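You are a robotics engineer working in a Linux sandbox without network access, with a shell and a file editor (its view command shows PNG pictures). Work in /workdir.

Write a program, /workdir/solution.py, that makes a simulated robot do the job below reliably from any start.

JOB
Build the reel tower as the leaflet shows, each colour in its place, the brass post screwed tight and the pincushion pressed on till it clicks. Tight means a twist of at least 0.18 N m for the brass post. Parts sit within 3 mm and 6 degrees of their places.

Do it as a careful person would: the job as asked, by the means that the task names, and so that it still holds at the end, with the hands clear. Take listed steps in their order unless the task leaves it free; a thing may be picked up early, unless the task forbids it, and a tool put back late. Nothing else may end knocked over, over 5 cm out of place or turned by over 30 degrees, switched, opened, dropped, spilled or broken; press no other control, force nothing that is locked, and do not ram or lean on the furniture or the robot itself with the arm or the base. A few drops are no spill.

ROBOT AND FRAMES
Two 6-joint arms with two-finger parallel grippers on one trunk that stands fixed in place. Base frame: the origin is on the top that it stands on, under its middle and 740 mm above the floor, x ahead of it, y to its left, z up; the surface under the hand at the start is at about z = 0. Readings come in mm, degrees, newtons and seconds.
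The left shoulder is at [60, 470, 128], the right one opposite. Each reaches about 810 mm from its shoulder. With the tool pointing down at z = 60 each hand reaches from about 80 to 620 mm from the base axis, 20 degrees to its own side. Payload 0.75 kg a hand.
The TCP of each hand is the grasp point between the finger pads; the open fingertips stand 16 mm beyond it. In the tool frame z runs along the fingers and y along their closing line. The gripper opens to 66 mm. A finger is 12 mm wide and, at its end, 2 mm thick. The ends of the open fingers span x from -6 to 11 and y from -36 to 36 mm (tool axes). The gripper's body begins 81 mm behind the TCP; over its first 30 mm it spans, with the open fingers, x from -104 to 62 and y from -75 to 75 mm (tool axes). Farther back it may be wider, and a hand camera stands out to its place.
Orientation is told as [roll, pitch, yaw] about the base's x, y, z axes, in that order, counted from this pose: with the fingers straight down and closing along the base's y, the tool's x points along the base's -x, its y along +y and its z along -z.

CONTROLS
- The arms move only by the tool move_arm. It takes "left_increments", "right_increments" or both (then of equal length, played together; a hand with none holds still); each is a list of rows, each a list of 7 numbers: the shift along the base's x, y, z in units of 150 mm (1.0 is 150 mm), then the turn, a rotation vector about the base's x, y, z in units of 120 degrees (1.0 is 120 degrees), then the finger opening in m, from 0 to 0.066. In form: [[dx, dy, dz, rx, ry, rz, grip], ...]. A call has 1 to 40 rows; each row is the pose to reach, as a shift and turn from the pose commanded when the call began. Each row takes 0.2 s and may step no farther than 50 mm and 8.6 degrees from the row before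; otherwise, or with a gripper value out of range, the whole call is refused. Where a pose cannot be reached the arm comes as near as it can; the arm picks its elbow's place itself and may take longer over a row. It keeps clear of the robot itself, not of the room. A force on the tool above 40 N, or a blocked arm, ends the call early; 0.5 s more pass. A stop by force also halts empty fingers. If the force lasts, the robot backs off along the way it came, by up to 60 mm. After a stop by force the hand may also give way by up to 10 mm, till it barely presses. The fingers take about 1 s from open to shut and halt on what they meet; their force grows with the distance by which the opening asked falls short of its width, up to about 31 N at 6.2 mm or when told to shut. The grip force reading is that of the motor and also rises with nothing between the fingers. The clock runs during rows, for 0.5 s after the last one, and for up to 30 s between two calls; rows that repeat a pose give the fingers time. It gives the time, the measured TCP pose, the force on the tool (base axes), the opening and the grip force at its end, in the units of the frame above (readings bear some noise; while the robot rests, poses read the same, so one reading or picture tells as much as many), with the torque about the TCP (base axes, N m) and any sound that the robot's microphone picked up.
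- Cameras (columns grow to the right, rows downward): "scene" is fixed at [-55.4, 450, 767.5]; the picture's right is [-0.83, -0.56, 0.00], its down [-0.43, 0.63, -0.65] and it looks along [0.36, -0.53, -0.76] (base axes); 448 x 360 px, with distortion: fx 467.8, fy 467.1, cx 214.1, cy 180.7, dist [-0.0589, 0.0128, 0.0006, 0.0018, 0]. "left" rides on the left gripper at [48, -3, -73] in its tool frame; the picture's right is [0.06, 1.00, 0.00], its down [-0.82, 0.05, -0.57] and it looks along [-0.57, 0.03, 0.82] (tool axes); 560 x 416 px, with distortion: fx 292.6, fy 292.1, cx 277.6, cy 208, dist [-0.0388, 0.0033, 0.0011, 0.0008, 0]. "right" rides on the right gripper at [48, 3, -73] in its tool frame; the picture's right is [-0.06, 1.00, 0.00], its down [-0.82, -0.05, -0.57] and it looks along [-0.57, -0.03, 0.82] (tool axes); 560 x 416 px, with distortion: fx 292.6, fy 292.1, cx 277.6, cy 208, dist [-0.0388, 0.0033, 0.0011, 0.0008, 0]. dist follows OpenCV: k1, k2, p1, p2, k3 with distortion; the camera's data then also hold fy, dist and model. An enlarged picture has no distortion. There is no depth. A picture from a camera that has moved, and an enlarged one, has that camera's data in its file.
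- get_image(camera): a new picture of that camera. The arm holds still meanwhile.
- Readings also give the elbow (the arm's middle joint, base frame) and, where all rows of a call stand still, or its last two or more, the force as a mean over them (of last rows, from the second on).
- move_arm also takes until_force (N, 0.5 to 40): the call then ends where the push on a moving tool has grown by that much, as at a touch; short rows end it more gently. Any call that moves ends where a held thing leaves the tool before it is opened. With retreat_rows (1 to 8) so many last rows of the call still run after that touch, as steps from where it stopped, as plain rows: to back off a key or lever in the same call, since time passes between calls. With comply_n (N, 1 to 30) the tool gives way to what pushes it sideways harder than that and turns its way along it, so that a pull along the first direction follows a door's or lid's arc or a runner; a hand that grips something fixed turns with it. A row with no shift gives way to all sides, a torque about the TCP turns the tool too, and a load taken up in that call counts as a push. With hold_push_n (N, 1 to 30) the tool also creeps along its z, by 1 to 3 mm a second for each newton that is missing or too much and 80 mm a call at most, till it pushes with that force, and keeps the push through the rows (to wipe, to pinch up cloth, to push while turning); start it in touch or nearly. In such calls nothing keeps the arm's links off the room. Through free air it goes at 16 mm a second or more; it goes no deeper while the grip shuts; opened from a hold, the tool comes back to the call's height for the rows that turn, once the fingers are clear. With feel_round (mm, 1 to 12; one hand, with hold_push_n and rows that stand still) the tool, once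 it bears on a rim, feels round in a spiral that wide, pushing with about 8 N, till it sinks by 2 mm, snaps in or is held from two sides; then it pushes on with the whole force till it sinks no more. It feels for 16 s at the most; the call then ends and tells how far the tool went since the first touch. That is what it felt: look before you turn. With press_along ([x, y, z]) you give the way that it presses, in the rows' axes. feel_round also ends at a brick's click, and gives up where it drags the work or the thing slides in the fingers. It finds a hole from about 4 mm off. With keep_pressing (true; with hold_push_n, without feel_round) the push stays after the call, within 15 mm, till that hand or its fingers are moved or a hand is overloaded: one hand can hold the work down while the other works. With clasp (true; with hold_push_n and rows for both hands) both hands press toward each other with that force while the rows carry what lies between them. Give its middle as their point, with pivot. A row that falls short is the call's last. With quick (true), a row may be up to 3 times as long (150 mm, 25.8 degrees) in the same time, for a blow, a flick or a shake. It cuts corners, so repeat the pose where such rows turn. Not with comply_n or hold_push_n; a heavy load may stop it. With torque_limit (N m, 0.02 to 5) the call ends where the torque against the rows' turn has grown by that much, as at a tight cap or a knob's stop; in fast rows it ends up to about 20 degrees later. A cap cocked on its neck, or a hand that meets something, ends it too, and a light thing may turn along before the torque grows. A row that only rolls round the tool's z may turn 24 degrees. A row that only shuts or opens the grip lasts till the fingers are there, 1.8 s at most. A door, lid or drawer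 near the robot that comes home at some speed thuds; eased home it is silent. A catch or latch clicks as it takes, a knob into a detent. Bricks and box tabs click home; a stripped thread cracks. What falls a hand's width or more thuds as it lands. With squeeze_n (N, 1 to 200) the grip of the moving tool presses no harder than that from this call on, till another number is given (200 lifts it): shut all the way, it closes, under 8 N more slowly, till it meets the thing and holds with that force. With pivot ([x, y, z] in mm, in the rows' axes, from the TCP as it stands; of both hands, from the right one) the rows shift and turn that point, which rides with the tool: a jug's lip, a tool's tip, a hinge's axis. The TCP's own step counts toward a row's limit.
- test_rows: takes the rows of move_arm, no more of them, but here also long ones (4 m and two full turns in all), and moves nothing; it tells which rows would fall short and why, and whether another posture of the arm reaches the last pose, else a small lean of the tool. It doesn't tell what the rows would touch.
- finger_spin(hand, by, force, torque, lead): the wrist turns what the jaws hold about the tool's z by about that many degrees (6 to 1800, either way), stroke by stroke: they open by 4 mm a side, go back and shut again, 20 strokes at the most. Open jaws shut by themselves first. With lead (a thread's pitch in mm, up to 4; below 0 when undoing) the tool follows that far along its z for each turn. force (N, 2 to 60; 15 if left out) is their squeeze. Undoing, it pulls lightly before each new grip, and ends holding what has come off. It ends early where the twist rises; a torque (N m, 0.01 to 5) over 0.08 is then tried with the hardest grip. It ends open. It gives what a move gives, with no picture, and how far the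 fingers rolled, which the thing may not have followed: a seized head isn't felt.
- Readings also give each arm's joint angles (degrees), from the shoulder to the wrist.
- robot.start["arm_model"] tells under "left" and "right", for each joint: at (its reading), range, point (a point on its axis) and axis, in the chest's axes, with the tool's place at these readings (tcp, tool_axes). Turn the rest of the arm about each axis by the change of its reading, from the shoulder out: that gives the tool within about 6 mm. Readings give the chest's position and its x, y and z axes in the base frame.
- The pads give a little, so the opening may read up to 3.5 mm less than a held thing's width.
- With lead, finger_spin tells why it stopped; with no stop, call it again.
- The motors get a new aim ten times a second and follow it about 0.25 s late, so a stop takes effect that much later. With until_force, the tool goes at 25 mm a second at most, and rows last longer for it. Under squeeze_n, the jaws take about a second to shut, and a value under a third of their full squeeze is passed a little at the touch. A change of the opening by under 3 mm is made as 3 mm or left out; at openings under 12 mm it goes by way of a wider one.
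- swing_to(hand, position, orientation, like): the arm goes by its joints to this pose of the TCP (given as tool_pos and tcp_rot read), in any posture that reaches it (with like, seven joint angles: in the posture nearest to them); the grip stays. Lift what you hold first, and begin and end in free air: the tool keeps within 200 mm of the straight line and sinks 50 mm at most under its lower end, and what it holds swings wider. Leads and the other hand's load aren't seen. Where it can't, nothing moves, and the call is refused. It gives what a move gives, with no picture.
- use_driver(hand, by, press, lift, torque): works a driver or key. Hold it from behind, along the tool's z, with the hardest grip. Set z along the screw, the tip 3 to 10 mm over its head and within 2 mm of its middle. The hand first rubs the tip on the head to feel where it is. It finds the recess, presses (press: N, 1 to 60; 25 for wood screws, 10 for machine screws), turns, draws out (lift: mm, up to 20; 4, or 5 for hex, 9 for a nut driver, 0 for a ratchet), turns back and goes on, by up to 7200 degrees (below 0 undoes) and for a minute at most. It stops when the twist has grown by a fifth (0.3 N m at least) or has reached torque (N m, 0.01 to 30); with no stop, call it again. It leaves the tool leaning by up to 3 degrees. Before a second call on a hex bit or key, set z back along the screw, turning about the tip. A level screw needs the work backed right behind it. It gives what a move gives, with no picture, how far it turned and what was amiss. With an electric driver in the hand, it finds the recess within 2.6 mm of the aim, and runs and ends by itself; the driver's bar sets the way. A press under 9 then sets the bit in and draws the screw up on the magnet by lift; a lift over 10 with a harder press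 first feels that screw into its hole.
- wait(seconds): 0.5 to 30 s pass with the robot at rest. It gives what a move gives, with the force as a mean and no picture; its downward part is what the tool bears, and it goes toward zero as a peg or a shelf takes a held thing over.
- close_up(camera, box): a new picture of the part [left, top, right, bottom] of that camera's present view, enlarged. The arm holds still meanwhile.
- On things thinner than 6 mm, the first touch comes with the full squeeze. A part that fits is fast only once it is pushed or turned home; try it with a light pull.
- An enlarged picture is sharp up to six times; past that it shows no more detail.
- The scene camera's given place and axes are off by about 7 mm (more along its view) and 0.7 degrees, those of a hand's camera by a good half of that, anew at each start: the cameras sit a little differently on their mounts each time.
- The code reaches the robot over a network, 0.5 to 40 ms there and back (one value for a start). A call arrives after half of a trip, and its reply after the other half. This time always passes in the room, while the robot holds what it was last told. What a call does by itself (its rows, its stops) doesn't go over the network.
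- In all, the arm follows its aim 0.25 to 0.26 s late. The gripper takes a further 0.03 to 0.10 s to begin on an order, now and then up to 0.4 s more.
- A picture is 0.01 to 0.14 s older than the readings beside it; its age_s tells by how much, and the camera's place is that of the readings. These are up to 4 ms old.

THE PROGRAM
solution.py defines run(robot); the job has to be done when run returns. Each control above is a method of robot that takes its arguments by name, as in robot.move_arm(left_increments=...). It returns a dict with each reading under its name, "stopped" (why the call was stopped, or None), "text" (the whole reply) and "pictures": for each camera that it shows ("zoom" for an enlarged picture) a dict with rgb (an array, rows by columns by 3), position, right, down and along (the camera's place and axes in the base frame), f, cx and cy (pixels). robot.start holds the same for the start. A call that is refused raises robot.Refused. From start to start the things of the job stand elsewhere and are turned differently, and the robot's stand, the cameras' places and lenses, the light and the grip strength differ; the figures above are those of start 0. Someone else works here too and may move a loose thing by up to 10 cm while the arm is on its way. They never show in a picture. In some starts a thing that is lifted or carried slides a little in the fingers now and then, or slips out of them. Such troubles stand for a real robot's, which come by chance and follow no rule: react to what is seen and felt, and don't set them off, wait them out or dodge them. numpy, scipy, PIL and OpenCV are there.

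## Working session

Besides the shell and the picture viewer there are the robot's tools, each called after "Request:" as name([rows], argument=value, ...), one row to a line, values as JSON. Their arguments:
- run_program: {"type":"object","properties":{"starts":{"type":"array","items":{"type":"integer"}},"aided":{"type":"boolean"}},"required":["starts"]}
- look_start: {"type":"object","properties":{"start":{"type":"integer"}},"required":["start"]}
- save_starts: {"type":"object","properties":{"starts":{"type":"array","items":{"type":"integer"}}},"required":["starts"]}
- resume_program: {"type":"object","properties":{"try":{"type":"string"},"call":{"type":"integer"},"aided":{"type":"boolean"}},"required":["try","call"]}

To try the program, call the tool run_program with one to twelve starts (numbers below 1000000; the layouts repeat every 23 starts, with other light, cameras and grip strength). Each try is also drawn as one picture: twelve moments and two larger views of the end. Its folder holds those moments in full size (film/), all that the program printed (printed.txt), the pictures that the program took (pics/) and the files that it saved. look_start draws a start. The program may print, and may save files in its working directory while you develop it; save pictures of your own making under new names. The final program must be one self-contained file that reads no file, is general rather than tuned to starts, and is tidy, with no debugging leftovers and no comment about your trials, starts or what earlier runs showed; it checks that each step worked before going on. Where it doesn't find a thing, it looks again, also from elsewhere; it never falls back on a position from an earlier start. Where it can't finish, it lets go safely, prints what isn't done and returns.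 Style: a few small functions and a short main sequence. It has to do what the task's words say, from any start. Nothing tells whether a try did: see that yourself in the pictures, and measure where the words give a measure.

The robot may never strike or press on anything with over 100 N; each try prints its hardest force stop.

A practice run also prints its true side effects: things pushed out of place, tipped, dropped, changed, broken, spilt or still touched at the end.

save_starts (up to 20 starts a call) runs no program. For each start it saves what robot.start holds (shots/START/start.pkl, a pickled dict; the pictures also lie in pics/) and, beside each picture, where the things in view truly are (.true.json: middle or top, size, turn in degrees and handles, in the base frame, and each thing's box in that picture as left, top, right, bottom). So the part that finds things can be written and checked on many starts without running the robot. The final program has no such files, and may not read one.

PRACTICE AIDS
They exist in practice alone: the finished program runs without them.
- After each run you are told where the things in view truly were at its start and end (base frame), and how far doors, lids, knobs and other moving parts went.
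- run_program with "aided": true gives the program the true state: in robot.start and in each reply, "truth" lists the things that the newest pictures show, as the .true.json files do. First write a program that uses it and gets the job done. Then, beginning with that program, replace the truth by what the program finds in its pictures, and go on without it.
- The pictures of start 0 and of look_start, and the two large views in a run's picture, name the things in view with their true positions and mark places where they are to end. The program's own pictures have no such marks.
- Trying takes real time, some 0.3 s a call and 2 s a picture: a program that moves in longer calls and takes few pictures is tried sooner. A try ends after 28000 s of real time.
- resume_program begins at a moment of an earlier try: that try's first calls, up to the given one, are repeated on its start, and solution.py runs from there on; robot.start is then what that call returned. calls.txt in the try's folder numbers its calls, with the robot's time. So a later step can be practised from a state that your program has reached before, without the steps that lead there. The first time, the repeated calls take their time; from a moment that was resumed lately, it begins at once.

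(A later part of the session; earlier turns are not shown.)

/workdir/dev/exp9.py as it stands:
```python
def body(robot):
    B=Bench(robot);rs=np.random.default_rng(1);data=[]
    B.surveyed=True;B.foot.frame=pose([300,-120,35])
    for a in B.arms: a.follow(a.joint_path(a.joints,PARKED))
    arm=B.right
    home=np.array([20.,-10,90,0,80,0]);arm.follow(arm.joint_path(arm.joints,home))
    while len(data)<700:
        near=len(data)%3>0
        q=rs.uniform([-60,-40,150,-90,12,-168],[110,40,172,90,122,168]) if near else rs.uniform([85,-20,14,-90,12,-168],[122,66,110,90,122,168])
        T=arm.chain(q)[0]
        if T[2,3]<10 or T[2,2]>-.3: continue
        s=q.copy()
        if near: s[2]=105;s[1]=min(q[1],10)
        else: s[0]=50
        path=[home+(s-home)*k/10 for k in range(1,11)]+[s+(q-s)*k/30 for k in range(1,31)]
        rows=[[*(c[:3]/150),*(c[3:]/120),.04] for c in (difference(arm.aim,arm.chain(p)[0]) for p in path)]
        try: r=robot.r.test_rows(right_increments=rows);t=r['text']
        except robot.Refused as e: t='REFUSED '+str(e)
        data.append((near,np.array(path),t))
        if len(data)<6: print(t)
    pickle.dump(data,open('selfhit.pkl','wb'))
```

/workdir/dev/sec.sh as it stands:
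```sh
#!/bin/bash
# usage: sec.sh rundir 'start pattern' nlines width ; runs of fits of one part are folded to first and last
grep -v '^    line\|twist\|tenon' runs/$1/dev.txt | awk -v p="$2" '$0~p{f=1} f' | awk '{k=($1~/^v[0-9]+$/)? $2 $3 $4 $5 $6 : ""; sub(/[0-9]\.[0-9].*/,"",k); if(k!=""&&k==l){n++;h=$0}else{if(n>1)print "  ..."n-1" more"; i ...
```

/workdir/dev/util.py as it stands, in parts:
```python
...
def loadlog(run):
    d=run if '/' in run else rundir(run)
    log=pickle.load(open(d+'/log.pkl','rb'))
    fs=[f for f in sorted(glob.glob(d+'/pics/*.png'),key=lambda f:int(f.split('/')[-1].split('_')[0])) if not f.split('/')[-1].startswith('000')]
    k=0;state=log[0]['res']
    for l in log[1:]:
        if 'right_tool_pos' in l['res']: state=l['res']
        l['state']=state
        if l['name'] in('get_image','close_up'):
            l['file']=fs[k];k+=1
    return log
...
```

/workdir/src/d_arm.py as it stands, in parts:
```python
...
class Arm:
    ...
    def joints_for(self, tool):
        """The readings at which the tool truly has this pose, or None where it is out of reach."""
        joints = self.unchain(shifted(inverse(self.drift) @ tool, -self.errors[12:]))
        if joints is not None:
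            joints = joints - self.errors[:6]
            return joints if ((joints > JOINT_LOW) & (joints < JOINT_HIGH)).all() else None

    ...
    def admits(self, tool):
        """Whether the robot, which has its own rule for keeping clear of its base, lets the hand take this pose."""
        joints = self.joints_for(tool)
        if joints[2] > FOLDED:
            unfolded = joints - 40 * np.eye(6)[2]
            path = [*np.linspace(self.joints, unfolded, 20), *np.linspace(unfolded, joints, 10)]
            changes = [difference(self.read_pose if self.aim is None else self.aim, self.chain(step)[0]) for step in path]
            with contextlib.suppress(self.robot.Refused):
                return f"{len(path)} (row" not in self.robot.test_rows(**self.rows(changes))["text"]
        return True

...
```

Request:
run_program(starts=[54,58,63,64,69,70,74,76,78,80,82,83])

```text
start 54: the program ran to its end; ended at 1011 s after 848 calls; force stops 0; side effects: none; picture: runs/030_start54/film.png
truly, at the start (base frame, mm): reel peg middle [255.0, 200.0, 40.0], turned -90.0 degrees; silk reel middle [457.0, -153.0, 31.0], turned 124.0 degrees; reel peg middle [255.0, 152.0, 40.0], turned -90.0 degrees; silk reel middle [270.0, -463.0, 31.0], turned 11.0 degrees; reel peg middle [255.0, 104.0, 40.0], turned -90.0 degrees; silk reel middle [362.0, -504.0, 31.0], turned -26.0 degrees; reel peg middle [255.0, 56.0, 40.0], turned -90.0 degrees; silk reel middle [249.0, -364.0, 31.0], turned 39.0 degrees; reel peg middle [310.0, 200.0, 40.0], turned -90.0 degrees; silk reel middle [186.0, -214.0, 31.0], turned 81.0 degrees; reel peg middle [310.0, 152.0, 40.0], turned -90.0 degrees; silk reel middle [407.0, -369.0, 31.0], turned -10.0 degrees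; reel peg middle [310.0, 104.0, 40.0], turned -90.0 degrees; silk reel middle [200.0, -366.0, 31.0], turned -64.0 degrees; reel peg middle [310.0, 56.0, 40.0], turned -90.0 degrees; silk reel middle [408.0, -247.0, 31.0], turned -59.0 degrees
truly, at the end (base frame, mm): silk reel middle [246.0, -80.0, 55.0], turned 154.0 degrees; reel peg middle [368.0, -119.0, 50.0], turned -122.0 degrees; silk reel middle [321.0, -56.0, 55.0], turned 72.0 degrees; reel peg middle [321.0, -183.0, 50.0], turned -120.0 degrees; silk reel middle [368.0, -119.0, 55.0], turned 20.0 degrees; reel peg middle [338.0, -121.0, 142.0], turned 11.0 degrees; silk reel middle [321.0, -183.0, 55.0], turned 56.0 degrees; reel peg middle [246.0, -80.0, 50.0], turned -105.0 degrees; silk reel middle [247.0, -159.0, 55.0], turned 79.0 degrees; reel peg middle [246.0, -159.0, 50.0], turned -108.0 degrees; silk reel middle [283.0, -88.0, 144.0], turned 94.0 degrees; reel peg middle [283.0, -87.0, 142.0], turned -104.0 degrees; silk reel middle [337.0, -121.0, 144.0], turned -110.0 degrees; silk reel middle [282.0, -151.0, 144.0], turned -17.0 degrees; tower column middle [301.0, -119.0, 78.0], turned 149.0 degrees; upper tier middle [310.0, -120.0, 115.0], turned -92.0 degrees
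Trying again: the right arm was stopped: stopped in row 3 (right hand): the held thing left the tool; the commanded pose is now the measured one.
The tower is built.

start 58: the program ran to its end; ended at 988 s after 810 calls; force stops 0; side effects: none; picture: runs/030_start58/film.png
truly, at the start (base frame, mm): silk reel middle [315.0, -328.0, 31.0], turned -90.0 degrees; silk reel middle [149.0, -316.0, 13.0], turned -89.0 degrees; silk reel middle [369.0, -382.0, 31.0], turned -115.0 degrees; silk reel middle [248.0, -249.0, 31.0], turned -54.0 degrees; silk reel middle [207.0, -349.0, 31.0], turned 98.0 degrees; silk reel middle [467.0, -405.0, 31.0], turned -107.0 degrees; reel peg middle [310.0, 104.0, 40.0], turned -90.0 degrees; silk reel middle [184.0, -408.0, 31.0], turned 8.0 degrees; reel peg middle [310.0, 56.0, 40.0], turned -90.0 degrees; silk reel middle [432.0, -133.0, 31.0], turned 149.0 degrees; tower column middle [494.0, 13.0, 67.0], turned -146.0 degrees; upper tier middle [442.0, 179.0, 16.0], turned 84.0 degrees; brass post middle [470.0, -44.0, 22.0], turned 148.0 degrees; tower pincushion middle [362.0, -495.0, 25.0], turned -91.0 degrees; tower foot middle [300.0, -120.0, 21.0], turned -90.0 degrees; grey project board middle [340.0, -120.0, 12.0], turned -90.0 degrees
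truly, at the end (base frame, mm): reel peg middle [321.0, -56.0, 50.0], turned -101.0 degrees; silk reel middle [246.0, -79.0, 55.0], turned -61.0 degrees; reel peg middle [367.0, -119.0, 50.0], turned -128.0 degrees; silk reel middle [322.0, -56.0, 55.0], turned -145.0 degrees; silk reel middle [367.0, -119.0, 55.0], turned -87.0 degrees; reel peg middle [338.0, -119.0, 142.0], turned 33.0 degrees; silk reel middle [321.0, -182.0, 55.0], turned -56.0 degrees; silk reel middle [247.0, -159.0, 55.0], turned 111.0 degrees; silk reel middle [282.0, -86.0, 144.0], turned 42.0 degrees; reel peg middle [282.0, -86.0, 142.0], turned -96.0 degrees; silk reel middle [338.0, -119.0, 144.0], turned -54.0 degrees; reel peg middle [282.0, -151.0, 142.0], turned -90.0 degrees; silk reel middle [282.0, -150.0, 144.0], turned 88.0 degrees; tower column middle [300.0, -119.0, 78.0], turned -90.0 degrees; upper tier middle [296.0, -111.0, 115.0], turned 30.0 degrees; brass post middle [300.0, -119.0, 152.0], turned 159.0 degrees
The tower is built.

start 63: the program ran to its end; ended at 1078 s after 837 calls; force stops 0; side effects: none; picture: runs/030_start63/film.png
truly, at the start (base frame, mm): reel peg middle [255.0, 200.0, 40.0], turned -90.0 degrees; silk reel middle [344.0, -282.0, 31.0], turned 100.0 degrees; reel peg middle [255.0, 152.0, 40.0], turned -90.0 degrees; silk reel middle [229.0, -492.0, 31.0], turned 14.0 degrees; reel peg middle [255.0, 104.0, 40.0], turned -90.0 degrees; silk reel middle [461.0, -409.0, 31.0], turned -64.0 degrees; reel peg middle [255.0, 56.0, 40.0], turned -90.0 degrees; silk reel middle [194.0, -325.0, 31.0], turned 141.0 degrees; reel peg middle [310.0, 200.0, 40.0], turned -90.0 degrees; silk reel middle [249.0, -255.0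, 31.0], turned 56.0 degrees; reel peg middle [310.0, 152.0, 40.0], turned -90.0 degrees; silk reel middle [376.0, -507.0, 31.0], turned 176.0 degrees; reel peg middle [310.0, 104.0, 40.0], turned -90.0 degrees; silk reel middle [66.0, -301.0, 22.0], turned -99.0 degrees; reel peg middle [310.0, 56.0, 40.0], turned -90.0 degrees; silk reel middle [466.0, -281.0, 31.0], turned -124.0 degrees
truly, at the end (base frame, mm): silk reel middle [246.0, -80.0, 55.0], turned 129.0 degrees; reel peg middle [368.0, -120.0, 50.0], turned -121.0 degrees; silk reel middle [322.0, -56.0, 55.0], turned 88.0 degrees; reel peg middle [321.0, -183.0, 50.0], turned -122.0 degrees; silk reel middle [368.0, -119.0, 55.0], turned -20.0 degrees; reel peg middle [338.0, -122.0, 142.0], turned 30.0 degrees; silk reel middle [321.0, -183.0, 55.0], turned 140.0 degrees; reel peg middle [246.0, -80.0, 50.0], turned -122.0 degrees; silk reel middle [245.0, -159.0, 55.0], turned 70.0 degrees; reel peg middle [246.0, -159.0, 50.0], turned 11.0 degrees; silk reel middle [284.0, -87.0, 144.0], turned -49.0 degrees; reel peg middle [284.0, -87.0, 142.0], turned -106.0 degrees; silk reel middle [338.0, -122.0, 144.0], turned 125.0 degrees; reel peg middle [280.0, -151.0, 142.0], turned -88.0 degrees; silk reel middle [280.0, -150.0, 144.0], turned -79.0 degrees; tower column middle [300.0, -119.0, 78.0], turned -92.0 degrees
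The tower is built.

start 64: the program ran to its end; ended at 1163 s after 952 calls; force stops 0; side effects: none; picture: runs/030_start64/film.png
truly, at the start (base frame, mm): reel peg middle [255.0, 300.0, 40.0], turned -90.0 degrees; silk reel middle [315.0, -228.0, 31.0], turned -90.0 degrees; reel peg middle [255.0, 252.0, 40.0], turned -90.0 degrees; silk reel middle [185.0, -340.0, 31.0], turned 175.0 degrees; reel peg middle [255.0, 204.0, 40.0], turned -90.0 degrees; silk reel middle [317.0, -284.0, 31.0], turned -76.0 degrees; reel peg middle [255.0, 156.0, 40.0], turned -90.0 degrees; silk reel middle [206.0, -262.0, 31.0], turned 23.0 degrees; reel peg middle [310.0, 300.0, 40.0], turned -90.0 degrees; silk reel middle [255.0, -344.0, 31.0], turned -90.0 degrees; reel peg middle [310.0, 252.0, 40.0], turned -90.0 degrees; silk reel middle [287.0, -442.0, 13.0], turned -2.0 degrees; reel peg middle [310.0, 204.0, 40.0], turned -90.0 degrees; silk reel middle [183.0, -443.0, 13.0], turned 172.0 degrees; reel peg middle [310.0, 156.0, 40.0], turned -90.0 degrees; silk reel middle [470.0, -96.0, 31.0], turned -13.0 degrees
truly, at the end (base frame, mm): reel peg middle [321.0, 44.0, 50.0], turned -101.0 degrees; silk reel middle [245.0, 20.0, 55.0], turned -60.0 degrees; reel peg middle [367.0, -20.0, 50.0], turned -79.0 degrees; silk reel middle [322.0, 45.0, 55.0], turned 74.0 degrees; silk reel middle [367.0, -20.0, 55.0], turned -75.0 degrees; reel peg middle [337.0, -21.0, 142.0], turned -28.0 degrees; reel peg middle [246.0, 20.0, 50.0], turned -124.0 degrees; silk reel middle [246.0, -59.0, 55.0], turned -60.0 degrees; reel peg middle [246.0, -59.0, 50.0], turned -104.0 degrees; silk reel middle [282.0, 12.0, 144.0], turned 148.0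 degrees; reel peg middle [282.0, 12.0, 142.0], turned -94.0 degrees; silk reel middle [337.0, -21.0, 144.0], turned -14.0 degrees; silk reel middle [282.0, -51.0, 144.0], turned 4.0 degrees; tower column middle [300.0, -20.0, 78.0], turned 29.0 degrees; upper tier middle [296.0, -12.0, 115.0], turned 29.0 degrees; brass post middle [300.0, -20.0, 152.0], turned -33.0 degrees
The tower is built.

start 69: the program ran to its end; ended at 980 s after 796 calls; force stops 0; side effects: none; picture: runs/030_start69/film.png
truly, at the start (base frame, mm): reel peg middle [255.0, 200.0, 40.0], turned -90.0 degrees; silk reel middle [428.0, -194.0, 31.0], turned -130.0 degrees; reel peg middle [255.0, 152.0, 40.0], turned -90.0 degrees; silk reel middle [136.0, -147.0, 13.0], turned -88.0 degrees; reel peg middle [255.0, 104.0, 40.0], turned -90.0 degrees; silk reel middle [483.0, -383.0, 31.0], turned 60.0 degrees; reel peg middle [255.0, 56.0, 40.0], turned -90.0 degrees; silk reel middle [189.0, 34.0, 31.0], turned 8.0 degrees; reel peg middle [310.0, 200.0, 40.0], turned -90.0 degrees; silk reel middle [190.0, -312.0, 31.0], turned -91.0 degrees; reel peg middle [310.0, 152.0, 40.0], turned -90.0 degrees; silk reel middle [356.0, -478.0, 31.0], turned 115.0 degrees; reel peg middle [310.0, 104.0, 40.0], turned -90.0 degrees; silk reel middle [253.0, -505.0, 31.0], turned -154.0 degrees; reel peg middle [310.0, 56.0, 40.0], turned -90.0 degrees; silk reel middle [427.0, -338.0, 31.0], turned -175.0 degrees
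truly, at the end (base frame, mm): silk reel middle [246.0, -80.0, 55.0], turned -130.0 degrees; reel peg middle [367.0, -120.0, 50.0], turned -124.0 degrees; silk reel middle [321.0, -56.0, 55.0], turned 31.0 degrees; silk reel middle [368.0, -120.0, 55.0], turned 135.0 degrees; reel peg middle [338.0, -120.0, 142.0], turned 30.0 degrees; silk reel middle [322.0, -183.0, 55.0], turned -22.0 degrees; reel peg middle [246.0, -80.0, 50.0], turned -105.0 degrees; silk reel middle [246.0, -158.0, 55.0], turned -76.0 degrees; reel peg middle [246.0, -159.0, 50.0], turned -108.0 degrees; silk reel middle [284.0, -87.0, 144.0], turned -126.0 degrees; reel peg middle [283.0, -87.0, 142.0], turned -108.0 degrees; silk reel middle [338.0, -120.0, 144.0], turned -139.0 degrees; reel peg middle [282.0, -151.0, 142.0], turned -89.0 degrees; silk reel middle [283.0, -151.0, 144.0], turned -130.0 degrees; tower column middle [301.0, -119.0, 78.0], turned 30.0 degrees; upper tier middle [296.0, -127.0, 115.0], turned 149.0 degrees
The tower is built.

start 70: the program ran to its end; ended at 1133 s after 902 calls; force stops 0; side effects: none; picture: runs/030_start70/film.png
truly, at the start (base frame, mm): reel peg middle [255.0, 300.0, 40.0], turned -90.0 degrees; silk reel middle [495.0, -46.0, 31.0], turned -34.0 degrees; reel peg middle [255.0, 252.0, 40.0], turned -90.0 degrees; silk reel middle [275.0, -458.0, 13.0], turned -177.0 degrees; reel peg middle [255.0, 204.0, 40.0], turned -90.0 degrees; silk reel middle [450.0, -296.0, 31.0], turned 123.0 degrees; reel peg middle [255.0, 156.0, 40.0], turned -90.0 degrees; silk reel middle [240.0, 122.0, 31.0], turned 64.0 degrees; reel peg middle [310.0, 300.0, 40.0], turned -90.0 degrees; silk reel middle [192.0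, -406.0, 31.0], turned 66.0 degrees; reel peg middle [310.0, 252.0, 40.0], turned -90.0 degrees; silk reel middle [315.0, -286.0, 31.0], turned -90.0 degrees; reel peg middle [310.0, 204.0, 40.0], turned -90.0 degrees; silk reel middle [243.0, -276.0, 31.0], turned -23.0 degrees; reel peg middle [310.0, 156.0, 40.0], turned -90.0 degrees; silk reel middle [299.0, 100.0, 31.0], turned -38.0 degrees
truly, at the end (base frame, mm): reel peg middle [322.0, 45.0, 50.0], turned -124.0 degrees; silk reel middle [246.0, 21.0, 55.0], turned -2.0 degrees; reel peg middle [368.0, -20.0, 50.0], turned -80.0 degrees; silk reel middle [322.0, 45.0, 55.0], turned 30.0 degrees; silk reel middle [368.0, -20.0, 55.0], turned 153.0 degrees; reel peg middle [337.0, -20.0, 142.0], turned -20.0 degrees; silk reel middle [321.0, -82.0, 55.0], turned 48.0 degrees; reel peg middle [246.0, 20.0, 50.0], turned -137.0 degrees; silk reel middle [246.0, -58.0, 55.0], turned 97.0 degrees; silk reel middle [282.0, 14.0, 144.0], turned 180.0 degrees; reel peg middle [282.0, 13.0, 142.0], turned -110.0 degrees; silk reel middle [338.0, -20.0, 144.0], turned -69.0 degrees; reel peg middle [281.0, -50.0, 142.0], turned -88.0 degrees; silk reel middle [281.0, -50.0, 144.0], turned -79.0 degrees; tower column middle [300.0, -19.0, 78.0], turned 150.0 degrees; upper tier middle [295.0, -27.0, 115.0], turned 149.0 degrees
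The tower is built.

start 74: the program ran to its end; ended at 1056 s after 853 calls; force stops 0; side effects: none; picture: runs/030_start74/film.png
truly, at the start (base frame, mm): reel peg middle [255.0, 200.0, 40.0], turned -90.0 degrees; silk reel middle [427.0, -233.0, 31.0], turned 34.0 degrees; reel peg middle [255.0, 152.0, 40.0], turned -90.0 degrees; silk reel middle [203.0, -483.0, 31.0], turned 75.0 degrees; reel peg middle [255.0, 104.0, 40.0], turned -90.0 degrees; silk reel middle [372.0, -546.0, 13.0], turned 2.0 degrees; reel peg middle [255.0, 56.0, 40.0], turned -90.0 degrees; silk reel middle [161.0, -323.0, 22.0], turned 165.0 degrees; reel peg middle [310.0, 200.0, 40.0], turned -90.0 degrees; silk reel middle [136.0, -232.0, 13.0], turned -85.0 degrees; reel peg middle [310.0, 152.0, 40.0], turned -90.0 degrees; silk reel middle [403.0, -429.0, 31.0], turned -159.0 degrees; reel peg middle [310.0, 104.0, 40.0], turned -90.0 degrees; silk reel middle [259.0, -502.0, 31.0], turned -178.0 degrees; reel peg middle [310.0, 56.0, 40.0], turned -90.0 degrees; silk reel middle [490.0, -247.0, 31.0], turned -16.0 degrees
truly, at the end (base frame, mm): reel peg middle [321.0, -56.0, 50.0], turned -106.0 degrees; silk reel middle [246.0, -79.0, 55.0], turned 64.0 degrees; reel peg middle [367.0, -120.0, 50.0], turned -122.0 degrees; silk reel middle [321.0, -56.0, 55.0], turned 140.0 degrees; silk reel middle [367.0, -120.0, 55.0], turned 16.0 degrees; reel peg middle [337.0, -121.0, 142.0], turned 20.0 degrees; silk reel middle [320.0, -184.0, 55.0], turned 150.0 degrees; silk reel middle [246.0, -158.0, 55.0], turned -14.0 degrees; reel peg middle [246.0, -159.0, 50.0], turned 2.0 degrees; silk reel middle [283.0, -88.0, 144.0], turned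 -41.0 degrees; reel peg middle [283.0, -88.0, 142.0], turned -89.0 degrees; silk reel middle [338.0, -122.0, 144.0], turned -164.0 degrees; reel peg middle [281.0, -151.0, 142.0], turned -89.0 degrees; silk reel middle [282.0, -151.0, 144.0], turned 13.0 degrees; tower column middle [300.0, -120.0, 78.0], turned 149.0 degrees; upper tier middle [295.0, -128.0, 115.0], turned 148.0 degrees
Trying again: the orange reel is not where it was.
The tower is built.

start 76: the program ran to its end; ended at 1021 s after 821 calls; force stops 0; side effects: none; picture: runs/030_start76/film.png
truly, at the start (base frame, mm): reel peg middle [255.0, 250.0, 40.0], turned -90.0 degrees; silk reel middle [332.0, -259.0, 31.0], turned -99.0 degrees; reel peg middle [255.0, 202.0, 40.0], turned -90.0 degrees; silk reel middle [176.0, -27.0, 31.0], turned 150.0 degrees; reel peg middle [255.0, 154.0, 40.0], turned -90.0 degrees; silk reel middle [299.0, -484.0, 13.0], turned -2.0 degrees; reel peg middle [255.0, 106.0, 40.0], turned -90.0 degrees; silk reel middle [197.0, -289.0, 31.0], turned 28.0 degrees; reel peg middle [310.0, 250.0, 40.0], turned -90.0 degrees; silk reel middle [178.0, -224.0, 31.0], turned -145.0 degrees; reel peg middle [310.0, 202.0, 40.0], turned -90.0 degrees; silk reel middle [441.0, -410.0, 31.0], turned -175.0 degrees; reel peg middle [310.0, 154.0, 40.0], turned -90.0 degrees; silk reel middle [162.0, -145.0, 22.0], turned -87.0 degrees; reel peg middle [310.0, 106.0, 40.0], turned -90.0 degrees; silk reel middle [433.0, -57.0, 31.0], turned 124.0 degrees
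truly, at the end (base frame, mm): reel peg middle [321.0, -6.0, 50.0], turned -101.0 degrees; silk reel middle [246.0, -29.0, 55.0], turned -85.0 degrees; reel peg middle [368.0, -70.0, 50.0], turned -79.0 degrees; silk reel middle [322.0, -5.0, 55.0], turned 179.0 degrees; reel peg middle [321.0, -133.0, 50.0], turned -106.0 degrees; silk reel middle [367.0, -71.0, 55.0], turned -45.0 degrees; reel peg middle [338.0, -71.0, 142.0], turned 2.0 degrees; silk reel middle [321.0, -133.0, 55.0], turned 28.0 degrees; silk reel middle [246.0, -108.0, 55.0], turned -145.0 degrees; silk reel middle [284.0, -36.0, 144.0], turned -71.0 degrees; reel peg middle [283.0, -36.0, 142.0], turned -89.0 degrees; silk reel middle [338.0, -70.0, 144.0], turned -164.0 degrees; reel peg middle [281.0, -101.0, 142.0], turned -105.0 degrees; silk reel middle [282.0, -101.0, 144.0], turned 35.0 degrees; tower column middle [301.0, -69.0, 78.0], turned 150.0 degrees; upper tier middle [296.0, -78.0, 115.0], turned 148.0 degrees
Trying again: the yellow reel cannot be lined up with its seat.
The tower is built.

start 78: the program ran to its end; ended at 600 s after 485 calls; force stops 0; side effects: none; picture: runs/030_start78/film.png
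truly, at the start (base frame, mm): reel peg middle [255.0, 300.0, 40.0], turned -90.0 degrees; silk reel middle [486.0, -217.0, 31.0], turned 179.0 degrees; reel peg middle [255.0, 252.0, 40.0], turned -90.0 degrees; silk reel middle [221.0, -301.0, 31.0], turned -173.0 degrees; reel peg middle [255.0, 204.0, 40.0], turned -90.0 degrees; silk reel middle [333.0, -424.0, 22.0], turned 177.0 degrees; reel peg middle [255.0, 156.0, 40.0], turned -90.0 degrees; silk reel middle [244.0, 106.0, 31.0], turned 45.0 degrees; reel peg middle [310.0, 300.0, 40.0], turned -90.0 degrees; silk reel middle [128.0, -302.0, 13.0], turned -95.0 degrees; reel peg middle [310.0, 252.0, 40.0], turned -90.0 degrees; silk reel middle [489.0, -301.0, 31.0], turned 131.0 degrees; reel peg middle [310.0, 204.0, 40.0], turned -90.0 degrees; silk reel middle [192.0, -370.0, 31.0], turned 77.0 degrees; reel peg middle [310.0, 156.0, 40.0], turned -90.0 degrees; silk reel middle [420.0, -33.0, 31.0], turned 46.0 degrees
truly, at the end (base frame, mm): reel peg middle [321.0, 44.0, 50.0], turned -101.0 degrees; silk reel middle [247.0, 19.0, 55.0], turned 165.0 degrees; reel peg middle [367.0, -20.0, 50.0], turned -89.0 degrees; silk reel middle [321.0, 45.0, 55.0], turned -159.0 degrees; reel peg middle [321.0, -84.0, 50.0], turned -58.0 degrees; silk reel middle [368.0, -20.0, 55.0], turned -138.0 degrees; reel peg middle [255.0, 156.0, 40.0], turned -90.0 degrees; silk reel middle [322.0, -83.0, 55.0], turned 20.0 degrees; reel peg middle [247.0, 19.0, 50.0], turned -134.0 degrees; silk reel middle [128.0, -302.0, 13.0], turned -95.0 degrees; reel peg middle [246.0, -60.0, 50.0], turned -106.0 degrees; silk reel middle [489.0, -301.0, 31.0], turned 131.0 degrees; reel peg middle [310.0, 204.0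, 40.0], turned -90.0 degrees; silk reel middle [192.0, -370.0, 31.0], turned 77.0 degrees; reel peg middle [310.0, 156.0, 40.0], turned -90.0 degrees; silk reel middle [420.0, -33.0, 31.0], turned 46.0 degrees
Trying again: the right hand falls short.
Trying again: the right hand falls short.
Trying again: the right hand falls short.
Trying again: the right hand falls short.
Trying again: the right hand falls short.
Trying again: the right hand falls short.
Trying again: the right hand falls short.
Stopping: the blue reel cannot be fitted.
Not fitted: blue reel, column, tier, brass post, peg for the white reel, peg for the pink reel, peg for the purple reel, white reel, pink reel, purple reel, pincushion.

start 80: the program ran to its end; ended at 1052 s after 866 calls; force stops 0; side effects: none; picture: runs/030_start80/film.png
truly, at the start (base frame, mm): reel peg middle [255.0, 300.0, 40.0], turned -90.0 degrees; silk reel middle [495.0, -139.0, 31.0], turned 44.0 degrees; reel peg middle [255.0, 252.0, 40.0], turned -90.0 degrees; silk reel middle [181.0, -107.0, 31.0], turned -22.0 degrees; reel peg middle [255.0, 204.0, 40.0], turned -90.0 degrees; silk reel middle [369.0, -438.0, 13.0], turned 177.0 degrees; reel peg middle [255.0, 156.0, 40.0], turned -90.0 degrees; silk reel middle [235.0, -288.0, 31.0], turned -14.0 degrees; reel peg middle [310.0, 300.0, 40.0], turned -90.0 degrees; silk reel middle [186.0, -369.0, 31.0], turned -82.0 degrees; reel peg middle [310.0, 252.0, 40.0], turned -90.0 degrees; silk reel middle [397.0, -330.0, 31.0], turned 91.0 degrees; reel peg middle [310.0, 204.0, 40.0], turned -90.0 degrees; silk reel middle [213.0, -216.0, 31.0], turned 33.0 degrees; reel peg middle [310.0, 156.0, 40.0], turned -90.0 degrees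; silk reel middle [317.0, 119.0, 31.0], turned -75.0 degrees
truly, at the end (base frame, mm): silk reel middle [247.0, 20.0, 55.0], turned 30.0 degrees; reel peg middle [367.0, -20.0, 50.0], turned -90.0 degrees; silk reel middle [321.0, 43.0, 55.0], turned -8.0 degrees; reel peg middle [321.0, -83.0, 50.0], turned -78.0 degrees; silk reel middle [367.0, -19.0, 55.0], turned 92.0 degrees; reel peg middle [337.0, -21.0, 142.0], turned -35.0 degrees; silk reel middle [321.0, -83.0, 55.0], turned 1.0 degrees; silk reel middle [246.0, -59.0, 55.0], turned -52.0 degrees; silk reel middle [282.0, 12.0, 144.0], turned -164.0 degrees; reel peg middle [282.0, 12.0, 142.0], turned -105.0 degrees; silk reel middle [336.0, -21.0, 144.0], turned -27.0 degrees; silk reel middle [280.0, -51.0, 144.0], turned -120.0 degrees; tower column middle [300.0, -20.0, 78.0], turned 150.0 degrees; upper tier middle [310.0, -20.0, 115.0], turned -92.0 degrees; brass post middle [300.0, -20.0, 152.0], turned -99.0 degrees; tower pincushion middle [300.0, -20.0, 190.0], turned 34.0 degrees
Trying again: the right arm was stopped: stopped in row 3 (right hand): the held thing left the tool; the commanded pose is now the measured one.
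The tower is built.

start 82: the program ran to its end; ended at 1047 s after 836 calls; force stops 0; side effects: none; picture: runs/030_start82/film.png
truly, at the start (base frame, mm): reel peg middle [255.0, 200.0, 40.0], turned -90.0 degrees; silk reel middle [492.0, -145.0, 31.0], turned -63.0 degrees; reel peg middle [255.0, 152.0, 40.0], turned -90.0 degrees; silk reel middle [221.0, -503.0, 31.0], turned 82.0 degrees; reel peg middle [255.0, 104.0, 40.0], turned -90.0 degrees; silk reel middle [386.0, -549.0, 13.0], turned 1.0 degrees; reel peg middle [255.0, 56.0, 40.0], turned -90.0 degrees; reel peg middle [310.0, 200.0, 40.0], turned -90.0 degrees; silk reel middle [193.0, -266.0, 31.0], turned -12.0 degrees; reel peg middle [310.0, 152.0, 40.0], turned -90.0 degrees; silk reel middle [358.0, -441.0, 31.0], turned 155.0 degrees; reel peg middle [310.0, 104.0, 40.0], turned -90.0 degrees; silk reel middle [162.0, -124.0, 22.0], turned 5.0 degrees; reel peg middle [310.0, 56.0, 40.0], turned -90.0 degrees; silk reel middle [461.0, -339.0, 31.0], turned 97.0 degrees; tower column middle [423.0, -261.0, 67.0], turned 104.0 degrees
truly, at the end (base frame, mm): reel peg middle [321.0, -56.0, 50.0], turned -91.0 degrees; silk reel middle [247.0, -81.0, 55.0], turned -95.0 degrees; reel peg middle [367.0, -119.0, 50.0], turned -125.0 degrees; silk reel middle [321.0, -56.0, 55.0], turned 158.0 degrees; reel peg middle [321.0, -183.0, 50.0], turned -121.0 degrees; silk reel middle [367.0, -119.0, 55.0], turned -4.0 degrees; reel peg middle [337.0, -121.0, 142.0], turned 26.0 degrees; silk reel middle [321.0, -182.0, 55.0], turned -93.0 degrees; silk reel middle [246.0, -159.0, 55.0], turned -13.0 degrees; reel peg middle [246.0, -159.0, 50.0], turned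 13.0 degrees; silk reel middle [283.0, -87.0, 144.0], turned -103.0 degrees; reel peg middle [283.0, -87.0, 142.0], turned -93.0 degrees; silk reel middle [337.0, -121.0, 144.0], turned -73.0 degrees; reel peg middle [281.0, -151.0, 142.0], turned -93.0 degrees; silk reel middle [281.0, -151.0, 144.0], turned 138.0 degrees; tower column middle [300.0, -119.0, 78.0], turned 149.0 degrees
Trying again: the tier is not where it was.
The tower is built.

start 83: the program ran to its end; ended at 3155 s after 2109 calls; force stops 0; side effects: none; picture: runs/030_start83/film.png
truly, at the start (base frame, mm): reel peg middle [255.0, 200.0, 40.0], turned -90.0 degrees; silk reel middle [366.0, -296.0, 31.0], turned -25.0 degrees; reel peg middle [255.0, 152.0, 40.0], turned -90.0 degrees; silk reel middle [227.0, -461.0, 31.0], turned 78.0 degrees; reel peg middle [255.0, 104.0, 40.0], turned -90.0 degrees; silk reel middle [317.0, -495.0, 31.0], turned -143.0 degrees; reel peg middle [255.0, 56.0, 40.0], turned -90.0 degrees; silk reel middle [32.0, -176.0, 22.0], turned -145.0 degrees; reel peg middle [310.0, 200.0, 40.0], turned -90.0 degrees; silk reel middle [223.0, -243.0, 31.0], turned 109.0 degrees; reel peg middle [310.0, 152.0, 40.0], turned -90.0 degrees; silk reel middle [385.0, -363.0, 31.0], turned 73.0 degrees; reel peg middle [310.0, 104.0, 40.0], turned -90.0 degrees; silk reel middle [209.0, -309.0, 31.0], turned 50.0 degrees; reel peg middle [310.0, 56.0, 40.0], turned -90.0 degrees; silk reel middle [436.0, -74.0, 31.0], turned 28.0 degrees
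truly, at the end (base frame, mm): silk reel middle [246.0, -81.0, 55.0], turned 6.0 degrees; reel peg middle [367.0, -120.0, 50.0], turned -119.0 degrees; silk reel middle [321.0, -56.0, 55.0], turned 136.0 degrees; silk reel middle [317.0, -495.0, 31.0], turned -143.0 degrees; reel peg middle [255.0, 56.0, 40.0], turned -90.0 degrees; silk reel middle [321.0, -184.0, 55.0], turned 170.0 degrees; silk reel middle [245.0, -160.0, 55.0], turned 124.0 degrees; silk reel middle [385.0, -363.0, 31.0], turned 73.0 degrees; reel peg middle [310.0, 104.0, 40.0], turned -90.0 degrees; reel peg middle [310.0, 56.0, 40.0], turned -90.0 degrees; silk reel middle [436.0, -74.0, 31.0], turned 28.0 degrees; tower column middle [484.0, 49.0, 67.0], turned -124.0 degrees; upper tier middle [344.0, 276.0, 15.0], turned -95.0 degrees; brass post middle [472.0, -221.0, 22.0], turned -151.0 degrees; tower pincushion middle [458.0, -393.0, 25.0], turned -46.0 degrees
Trying again: the yellow reel is not to be found.
Trying again: the yellow reel is not to be found.
Trying again: the yellow reel is not to be found.
Trying again: the yellow reel is not to be found.
Trying again: the yellow reel is not to be found.
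Trying again: the yellow reel is not to be found.
Trying again: the yellow reel is not to be found.
Stopping: the yellow reel cannot be fitted.
Not fitted: yellow reel, column, tier, brass post, peg for the white reel, peg for the pink reel, peg for the purple reel, white reel, pink reel, purple reel, pincushion.
```

```bash
cd /workdir; dev/sec.sh 030_start78 '^== blue reel try 0' 22 170; OMP_NUM_THREADS=1 python3 - <<'E'
import sys;sys.path.insert(0,'dev')
from util import *
L=loadlog('runs/030_start78')
for l in L:
    if 'out of reach' in l['res'].get('text',''):
        print(l['n'],l['name'],len(l['args'].get('right_increments',[])),l['res']['right_joint angles'],l['res']['right_tool_pos'],l['res']['text'][:330].replace('\n',' | '))
        if l['n']>470: break
E
```

```text
== blue try 0 # 274 t 343.7 cpu 38
 v65,v66 inspect blue 0.41 [0.1 0.3 0.3 0 -0.1 -0.2]
 plan blue 21.7 right -56 [106. -8. 153. -43. 57. 135.] [88. 20. 116. -78. 56. -59.] at [134. -299. 12.] [-1. 0.09 -0.01]
 v67 blue 0.91 [-1.7 0.2 -0.1 0.1 1.2 0.1]
TROUBLE the right hand falls short
== yellow try 0 # 286 t 357.2 cpu 40
 v68,v69 inspect yellow 0.35 [0. 0.4 -1.8 -0.3 0.3 0 ]
 plan yellow 0.5 right 0 [11. -1. 131. -3. 51. 5.] [56. 45. 51. -3. 86. 5.] at [338. -423. 21.] [0. 0.01 1. ]
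 v70 yellow 0.82 [-0.2 0. 1.2 0.2 0.1 0 ]
 gripped # 298 F [-0.1 0.3 4.2] w 24.8 29.0 
 v71 foot 0.93 [0 -0.1 -0.1 0 0 0. ]
 v72 yellow 0.68 [-0.2 0.3 0 0.3 -0.4 -0.1]
 v73 peg yellow 0.80 [0.3 0.4 -0.2 0. -0.2 0. ]
 push 0 sunk 9.5 off [-1.3 -1.5 -9.5] # 308 F [-7.5 -10.1 -2.9] w 24.8 29.0 
 home 0 left 0.2 # 309 F [4.5 6.5 5.7] w 24.8 29.2 
 v74 yellow 0.78 [0.3 0.5 0.1 0.6 -0.4 0 ]
 v75 yellow 0.90 [0.5 -0.6 0. 0.1 0.1 0. ]
== red try 0 # 317 t 391.6 cpu 44
 v76,v77 inspect red 0.66 [-0.7 -0.4 -0.1 -0.6 -0.9 0. ]
 plan red 0.8 right 0 [32. 34. 75. -3. 72. -49.] [70. 39. 62. -3. 81. 4.] at [491. -217. 30.] [0 0. 1.]
 v78 red 0.97 [-0.1 0.6 0.2 0.1 0.1 0 ]
 gripped # 326 F [0.8 1.3 5.8] w 24.3 28.6 
286 move_arm 5 [107.5, -10.3, 0.0, 151.8, -39.9, 59.9, 131.9] [120.5, -293.1, 38.7] clock: 357.2 | left_tool_pos: [309.7, 469.9, 385.2] | left_tcp_rot: [0.1, -10.9, -0.2] | left_contact_force: [0.1, -0.3, 0.1] | left_wrist_torque: [-0.02, 0.04, -0.01] | left_grip_width: 66.0 | left_finger_force: 0.1 | left_joint angles: [0.1, -20.0, 0.0, 79.8, -0.1, 109.4, -0.2] | left_elbow: [13.0, 469.9, 430.0] | right_tool_pos: [120.5, -293.1
384 move_arm 5 [107.9, -10.6, 0.0, 152.0, -39.8, 59.7, 131.5] [119.0, -294.1, 37.8] clock: 462.4 | left_tool_pos: [310.7, 469.7, 385.0] | left_tcp_rot: [-0.2, -10.6, -0.1] | left_contact_force: [-0.6, -0.3, 0.7] | left_wrist_torque: [0.01, -0.01, 0.0] | left_grip_width: 66.0 | left_finger_force: 0.1 | left_joint angles: [-0.2, -19.7, 0.0, 79.6, 0.3, 109.7, -0.2] | left_elbow: [15.1, 470.0, 431.0] | right_tool_pos: [119.0, -294.1
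398 move_arm 5 [107.2, -10.5, 0.0, 151.9, -39.6, 59.7, 131.1] [120.6, -293.9, 37.7] clock: 479.3 | left_tool_pos: [310.8, 469.8, 385.0] | left_tcp_rot: [-0.2, -10.6, -0.1] | left_contact_force: [-0.2, -0.1, -0.3] | left_wrist_torque: [0.0, 0.03, 0.02] | left_grip_width: 66.0 | left_finger_force: 0.1 | left_joint angles: [-0.2, -19.7, 0.0, 79.6, 0.3, 109.7, -0.2] | left_elbow: [15.1, 470.0, 431.0] | right_tool_pos: [120.6, -293.9
419 move_arm 5 [108.0, -10.3, 0.0, 151.8, -39.6, 59.9, 131.8] [118.3, -293.1, 38.0] clock: 508.1 | left_tool_pos: [310.8, 469.8, 385.0] | left_tcp_rot: [-0.2, -10.5, -0.1] | left_contact_force: [-0.4, 0.0, -0.7] | left_wrist_torque: [0.01, 0.02, 0.01] | left_grip_width: 66.0 | left_finger_force: 0.1 | left_joint angles: [-0.2, -19.7, 0.0, 79.6, 0.3, 109.7, -0.2] | left_elbow: [15.1, 470.0, 431.0] | right_tool_pos: [118.3, -293.1
440 move_arm 5 [107.6, -10.8, 0.0, 152.2, -39.7, 59.8, 131.4] [120.4, -294.8, 38.2] clock: 536.6 | left_tool_pos: [310.8, 469.8, 384.9] | left_tcp_rot: [-0.2, -10.5, -0.1] | left_contact_force: [0.0, 0.2, 0.0] | left_wrist_torque: [0.0, 0.01, 0.04] | left_grip_width: 66.0 | left_finger_force: 0.0 | left_joint angles: [-0.2, -19.7, 0.0, 79.6, 0.3, 109.7, -0.2] | left_elbow: [15.1, 470.0, 431.0] | right_tool_pos: [120.4, -294.8, 3
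461 move_arm 5 [107.5, -10.8, 0.0, 152.1, -39.9, 59.7, 131.4] [120.5, -293.9, 38.5] clock: 564.8 | left_tool_pos: [310.8, 469.8, 384.9] | left_tcp_rot: [-0.2, -10.5, -0.1] | left_contact_force: [0.3, 0.2, -1.2] | left_wrist_torque: [0.0, -0.02, 0.0] | left_grip_width: 66.0 | left_finger_force: 0.0 | left_joint angles: [-0.2, -19.7, 0.0, 79.6, 0.3, 109.7, -0.2] | left_elbow: [15.1, 470.0, 431.0] | right_tool_pos: [120.5, -293.9, 
482 move_arm 5 [107.7, -10.9, 0.0, 152.1, -39.6, 59.7, 131.5] [119.3, -294.4, 38.1] clock: 593.4 | left_tool_pos: [310.8, 469.8, 384.9] | left_tcp_rot: [-0.2, -10.5, -0.1] | left_contact_force: [-0.1, 0.3, 0.1] | left_wrist_torque: [0.04, 0.01, 0.01] | left_grip_width: 66.0 | left_finger_force: 0.1 | left_joint angles: [-0.2, -19.7, 0.0, 79.6, 0.3, 109.7, -0.2] | left_elbow: [15.1, 470.0, 431.0] | right_tool_pos: [119.3, -294.4,
```

```bash
cd /workdir && grep -n 'yellow\|^== .*try\|TROUBLE' runs/030_start83/dev.txt | grep -v 'peg for' | head -30 | cut -c1-170
```

```text
39:   found yellow reel 0.12 [ 469. -227.   25.] [ 0.73  0.68 -0.1 ]
40:   v32,v33 inspect yellow reel 0.04 [-1.8 -1.2 -1.4 -1.6  1.5 -0.4]
41:   found yellow reel 0.13 [ 487. -212.   21.] [0.89 0.45 0.03]
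42:   v34,v35 inspect yellow reel 0.11 [ 0.5 -1.3 -0.2 -1.2  2.2  4.3]
43:   found yellow reel 0.15 [ 487. -212.   19.] [0.89 0.45 0.  ]
44:   v36,v37 inspect yellow reel 0.08 [ 0.  -0.5 -0.3 -0.3  0.6  3.1]
114:== green reel try 0 # 485 t 699.0 cpu 65
133:== blue reel try 0 # 518 t 735.3 cpu 67
146:== yellow reel try 0 # 544 t 759.5 cpu 69
147:   found yellow reel 0.16 [ 476. -225.   25.] [0.91 0.41 0.08]
148:   v89,v90 inspect yellow reel 0.08 [-1.5  0.9 -0.2  0.2 -0.6  0.9]
149:TROUBLE the yellow reel is not to be found
150:== red reel try 0 # 764 t 1088.6 cpu 94
165:== orange reel try 0 # 793 t 1136.8 cpu 95
179:== yellow reel try 1 # 820 t 1164.5 cpu 97
180:   found yellow reel 0.16 [ 487. -212.   21.] [ 0.9   0.45 -0.01]
181:   v107,v108 inspect yellow reel 0.10 [-1.4 -0.6  0.8 -0.9  1.6  2. ]
182:   found yellow reel 0.13 [ 487. -213.   21.] [ 0.9   0.42 -0.03]
183:   v109,v110 inspect yellow reel 0.08 [-2.5 -0.2  0.6 -1.9  4.3  1.9]
184:TROUBLE the yellow reel is not to be found
185:== yellow reel try 2 # 1019 t 1496.3 cpu 118
186:   found yellow reel 0.15 [ 486. -212.   20.] [ 0.89  0.45 -0.03]
187:   v111,v112 inspect yellow reel 0.11 [-0.4 -1.   1.4 -0.9  1.9  2.6]
188:   found yellow reel 0.16 [ 485. -213.   20.] [ 0.89  0.44 -0.07]
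189:   v113,v114 inspect yellow reel 0.13 [-0.8 -1.6  0.5 -0.9  2.4  3.5]
190:   v115,v116 inspect yellow reel 0.12 [-1.7 -0.8  1.1  0.2  0.5  4.7]
191:   found yellow reel 0.15 [ 465. -228.   33.] [-0.03  0.06  1.  ]
192:   v117,v118 inspect yellow reel 0.08 [-1.9  4.9  0.  -0.   1.5 -0. ]
193:   found yellow reel 0.17 [ 473. -215.   29.] [0.75 0.52 0.41]
194:   v119,v120 inspect yellow reel 0.07 [ 3.   0.9 -1.7  4.7 -2.7 -5. ]
```

View /workdir/runs/030_start83/film.png

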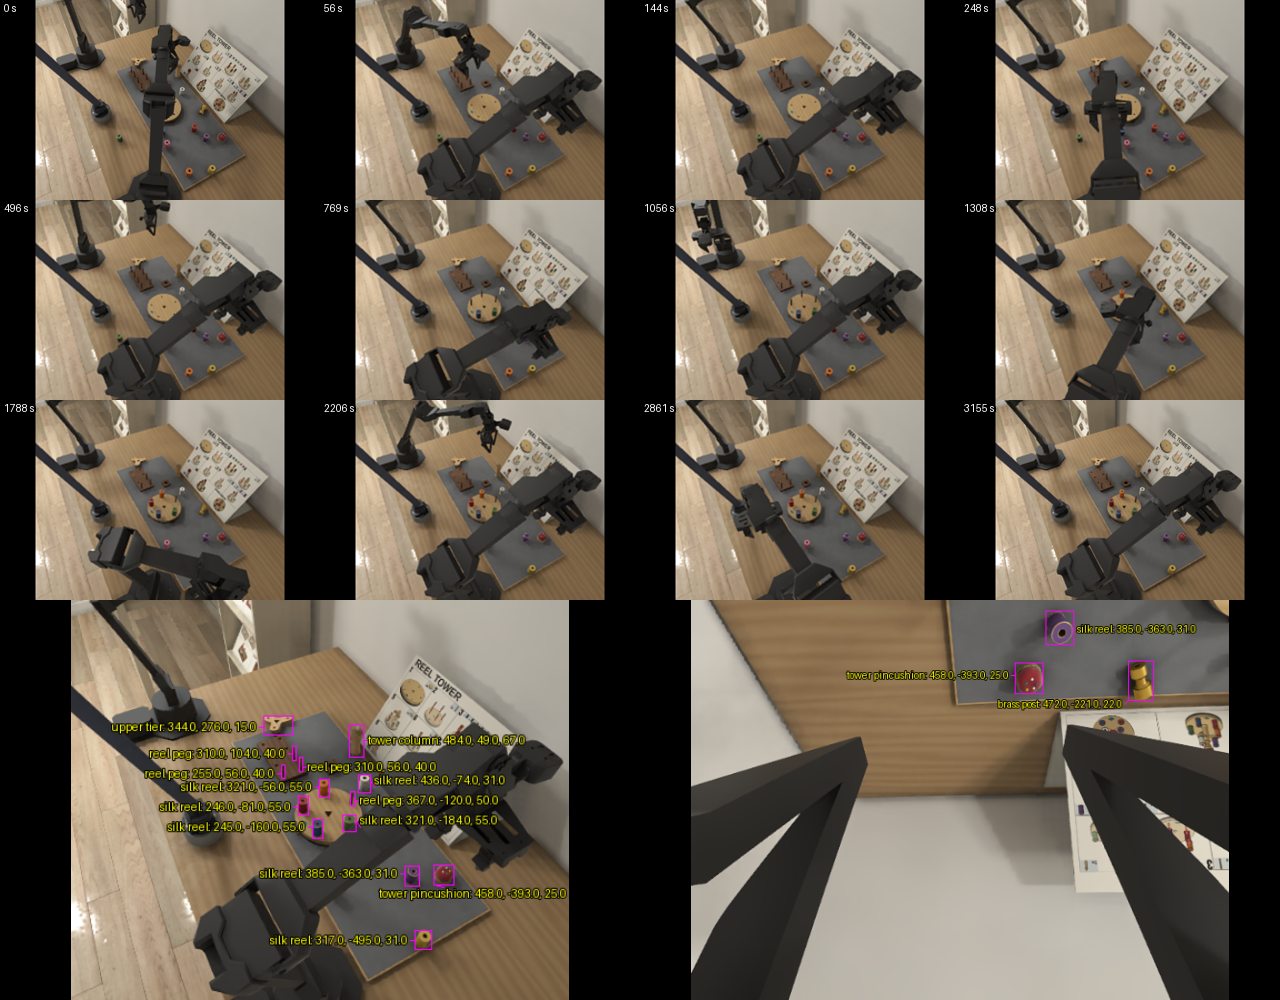

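```bash
cd /workdir && sed -n 15,48p runs/030_start83/dev.txt | cut -c1-120; OMP_NUM_THREADS=1 python3 - <<'E'
import sys;sys.path.insert(0,'dev')
from util import *
L=loadlog('runs/030_start78')
for l in L:
    if 'out of reach' in l['res'].get('text',''):
        t=l['res']['text'];i=t.index('out of reach');print(t[i-200:i+400]);break
for l in L:
    if l['name']=='test_rows' and 276<l['n']<286: print(l['n'],l['res']['text'][:700])
E
```

```text
   v15 foot 1.0 [ 304.93 -115.43   32.38] [-0.93  0.16  0.21  0.17  0.18]
   v16 foot 0.96 [ 307.   -116.43   32.91] [-1.15  0.18  0.2   0.18  0.16]
   v17 foot 1.0 [ 306.5  -115.05   32.37] [-0.9   0.17  0.2   0.16  0.17]
   v18 foot 0.98 [ 306.99 -116.13   33.19] [-0.94  0.17  0.22  0.18  0.18]
   v19 foot 0.99 [ 307.14 -115.61   32.98] [-0.96  0.17  0.2   0.16  0.18]
   found block 0.83 [399.  35.  15.] [ 0.   -0.01  1.  ]
   found peg rack 0.57 [285. 132.  17.] [ 0. -0.  1.]
   found tier 0.74 [336. 282.  14.] [0.   0.15 0.99]
   found white reel 0.57 [442. -69.  31.] [0.02 0.02 1.  ]
   found red reel 0.5 [ 375. -291.   33.] [ 0.01 -0.01  1.  ]
   found purple reel 0.46 [ 395. -358.   33.] [ 0.03 -0.01  1.  ]
   found pincushion 0.45 [ 469. -386.   25.] [-0.    0.02  1.  ]
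   found blue reel 0.44 [ 232. -240.   33.] [-0.01  0.    1.  ]
   v20,v21 inspect blue reel 0.43 [-0.5  0.3 -1.2  0.3  0.5  0. ]
   found brass post 0.42 [ 329. -490.   31.] [-0.   -0.02  1.  ]
   v22,v23 inspect brass post 0.27 [ 1.9 -0.1 -2.8 -0.1 -0.9 -0. ]
   found green reel 0.41 [  40. -177.   23.] [-0.02 -0.04  1.  ]
   v24,v25 inspect green reel 0.56 [-0.2 -0.1 -0.8 -2.1  1.1 -0. ]
   found pink reel 0.39 [ 219. -306.   32.] [-0.  0.  1.]
   v26,v27 inspect pink reel 0.47 [-0.7 -0.  -0.5  0.2  0.  -0. ]
   found column 0.35 [488.  55.  66.] [ 0. -0.  1.]
   v28,v29 inspect column 0.44 [ 0.7  0.1  0.9  0.2 -0.1 91.9]
   found orange reel 0.32 [ 238. -458.   33.] [0.04 0.   1.  ]
   v30,v31 inspect orange reel 0.61 [ 2.5 -0.  -1.9 -0.1 -2.3  0. ]
   found yellow reel 0.12 [ 469. -227.   25.] [ 0.73  0.68 -0.1 ]
   v32,v33 inspect yellow reel 0.04 [-1.8 -1.2 -1.4 -1.6  1.5 -0.4]
   found yellow reel 0.13 [ 487. -212.   21.] [0.89 0.45 0.03]
   v34,v35 inspect yellow reel 0.11 [ 0.5 -1.3 -0.2 -1.2  2.2  4.3]
   found yellow reel 0.15 [ 487. -212.   19.] [0.89 0.45 0.  ]
   v36,v37 inspect yellow reel 0.08 [ 0.  -0.5 -0.3 -0.3  0.6  3.1]
== peg for the green reel try 0 # 341 t 540.0 cpu 59
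   v38,v39 inspect peg for the green reel 0.48 [ 0.9 -0.1  4.   1.8 -0.6  0. ]
  plan  peg for the green reel 1.8 right 12 [69. 47. 47.  4. 75. -5.] [ 45.   7. 114.   3.  51.   1.] at [258. 107.  44.
   v40 peg for the green reel 0.96 [ 1.5  4.9 -4.6  1.4 -0.3  0. ]
ight_wrist_torque: [-1.36, 0.53, -0.91]
right_grip_width: 43.0
right_finger_force: 0.0
right_joint angles: [107.5, -10.3, 0.0, 151.8, -39.9, 59.9, 131.9]
right_elbow: [59.1, -465.9, 434.2]
right hand out of reach, approached as far as the arm can: row 5 (row 5: the arm would meet the robot's body; short by 13.0 mm and 0.0 degrees)
right joints allow a turn about the tool's z of: [0.0, -130.0]
chest position: [0.0, 0.1, 127.9]
chest axes: [[1.0, 0.0, 0.0], [0.0, 1.0, 0.0], [0.0, 0.0, 1.0]]
279 right hand would fall short: row 30 (row 30: the arm would meet the robot's body; short by 8.0 mm and 1.0 degrees; no clear posture reaches the last pose from here; it does with the tool turned by [-8.0, -11.0, -6.0] degrees about the base axes)
280 every row is in reach
281 every row is in reach
```

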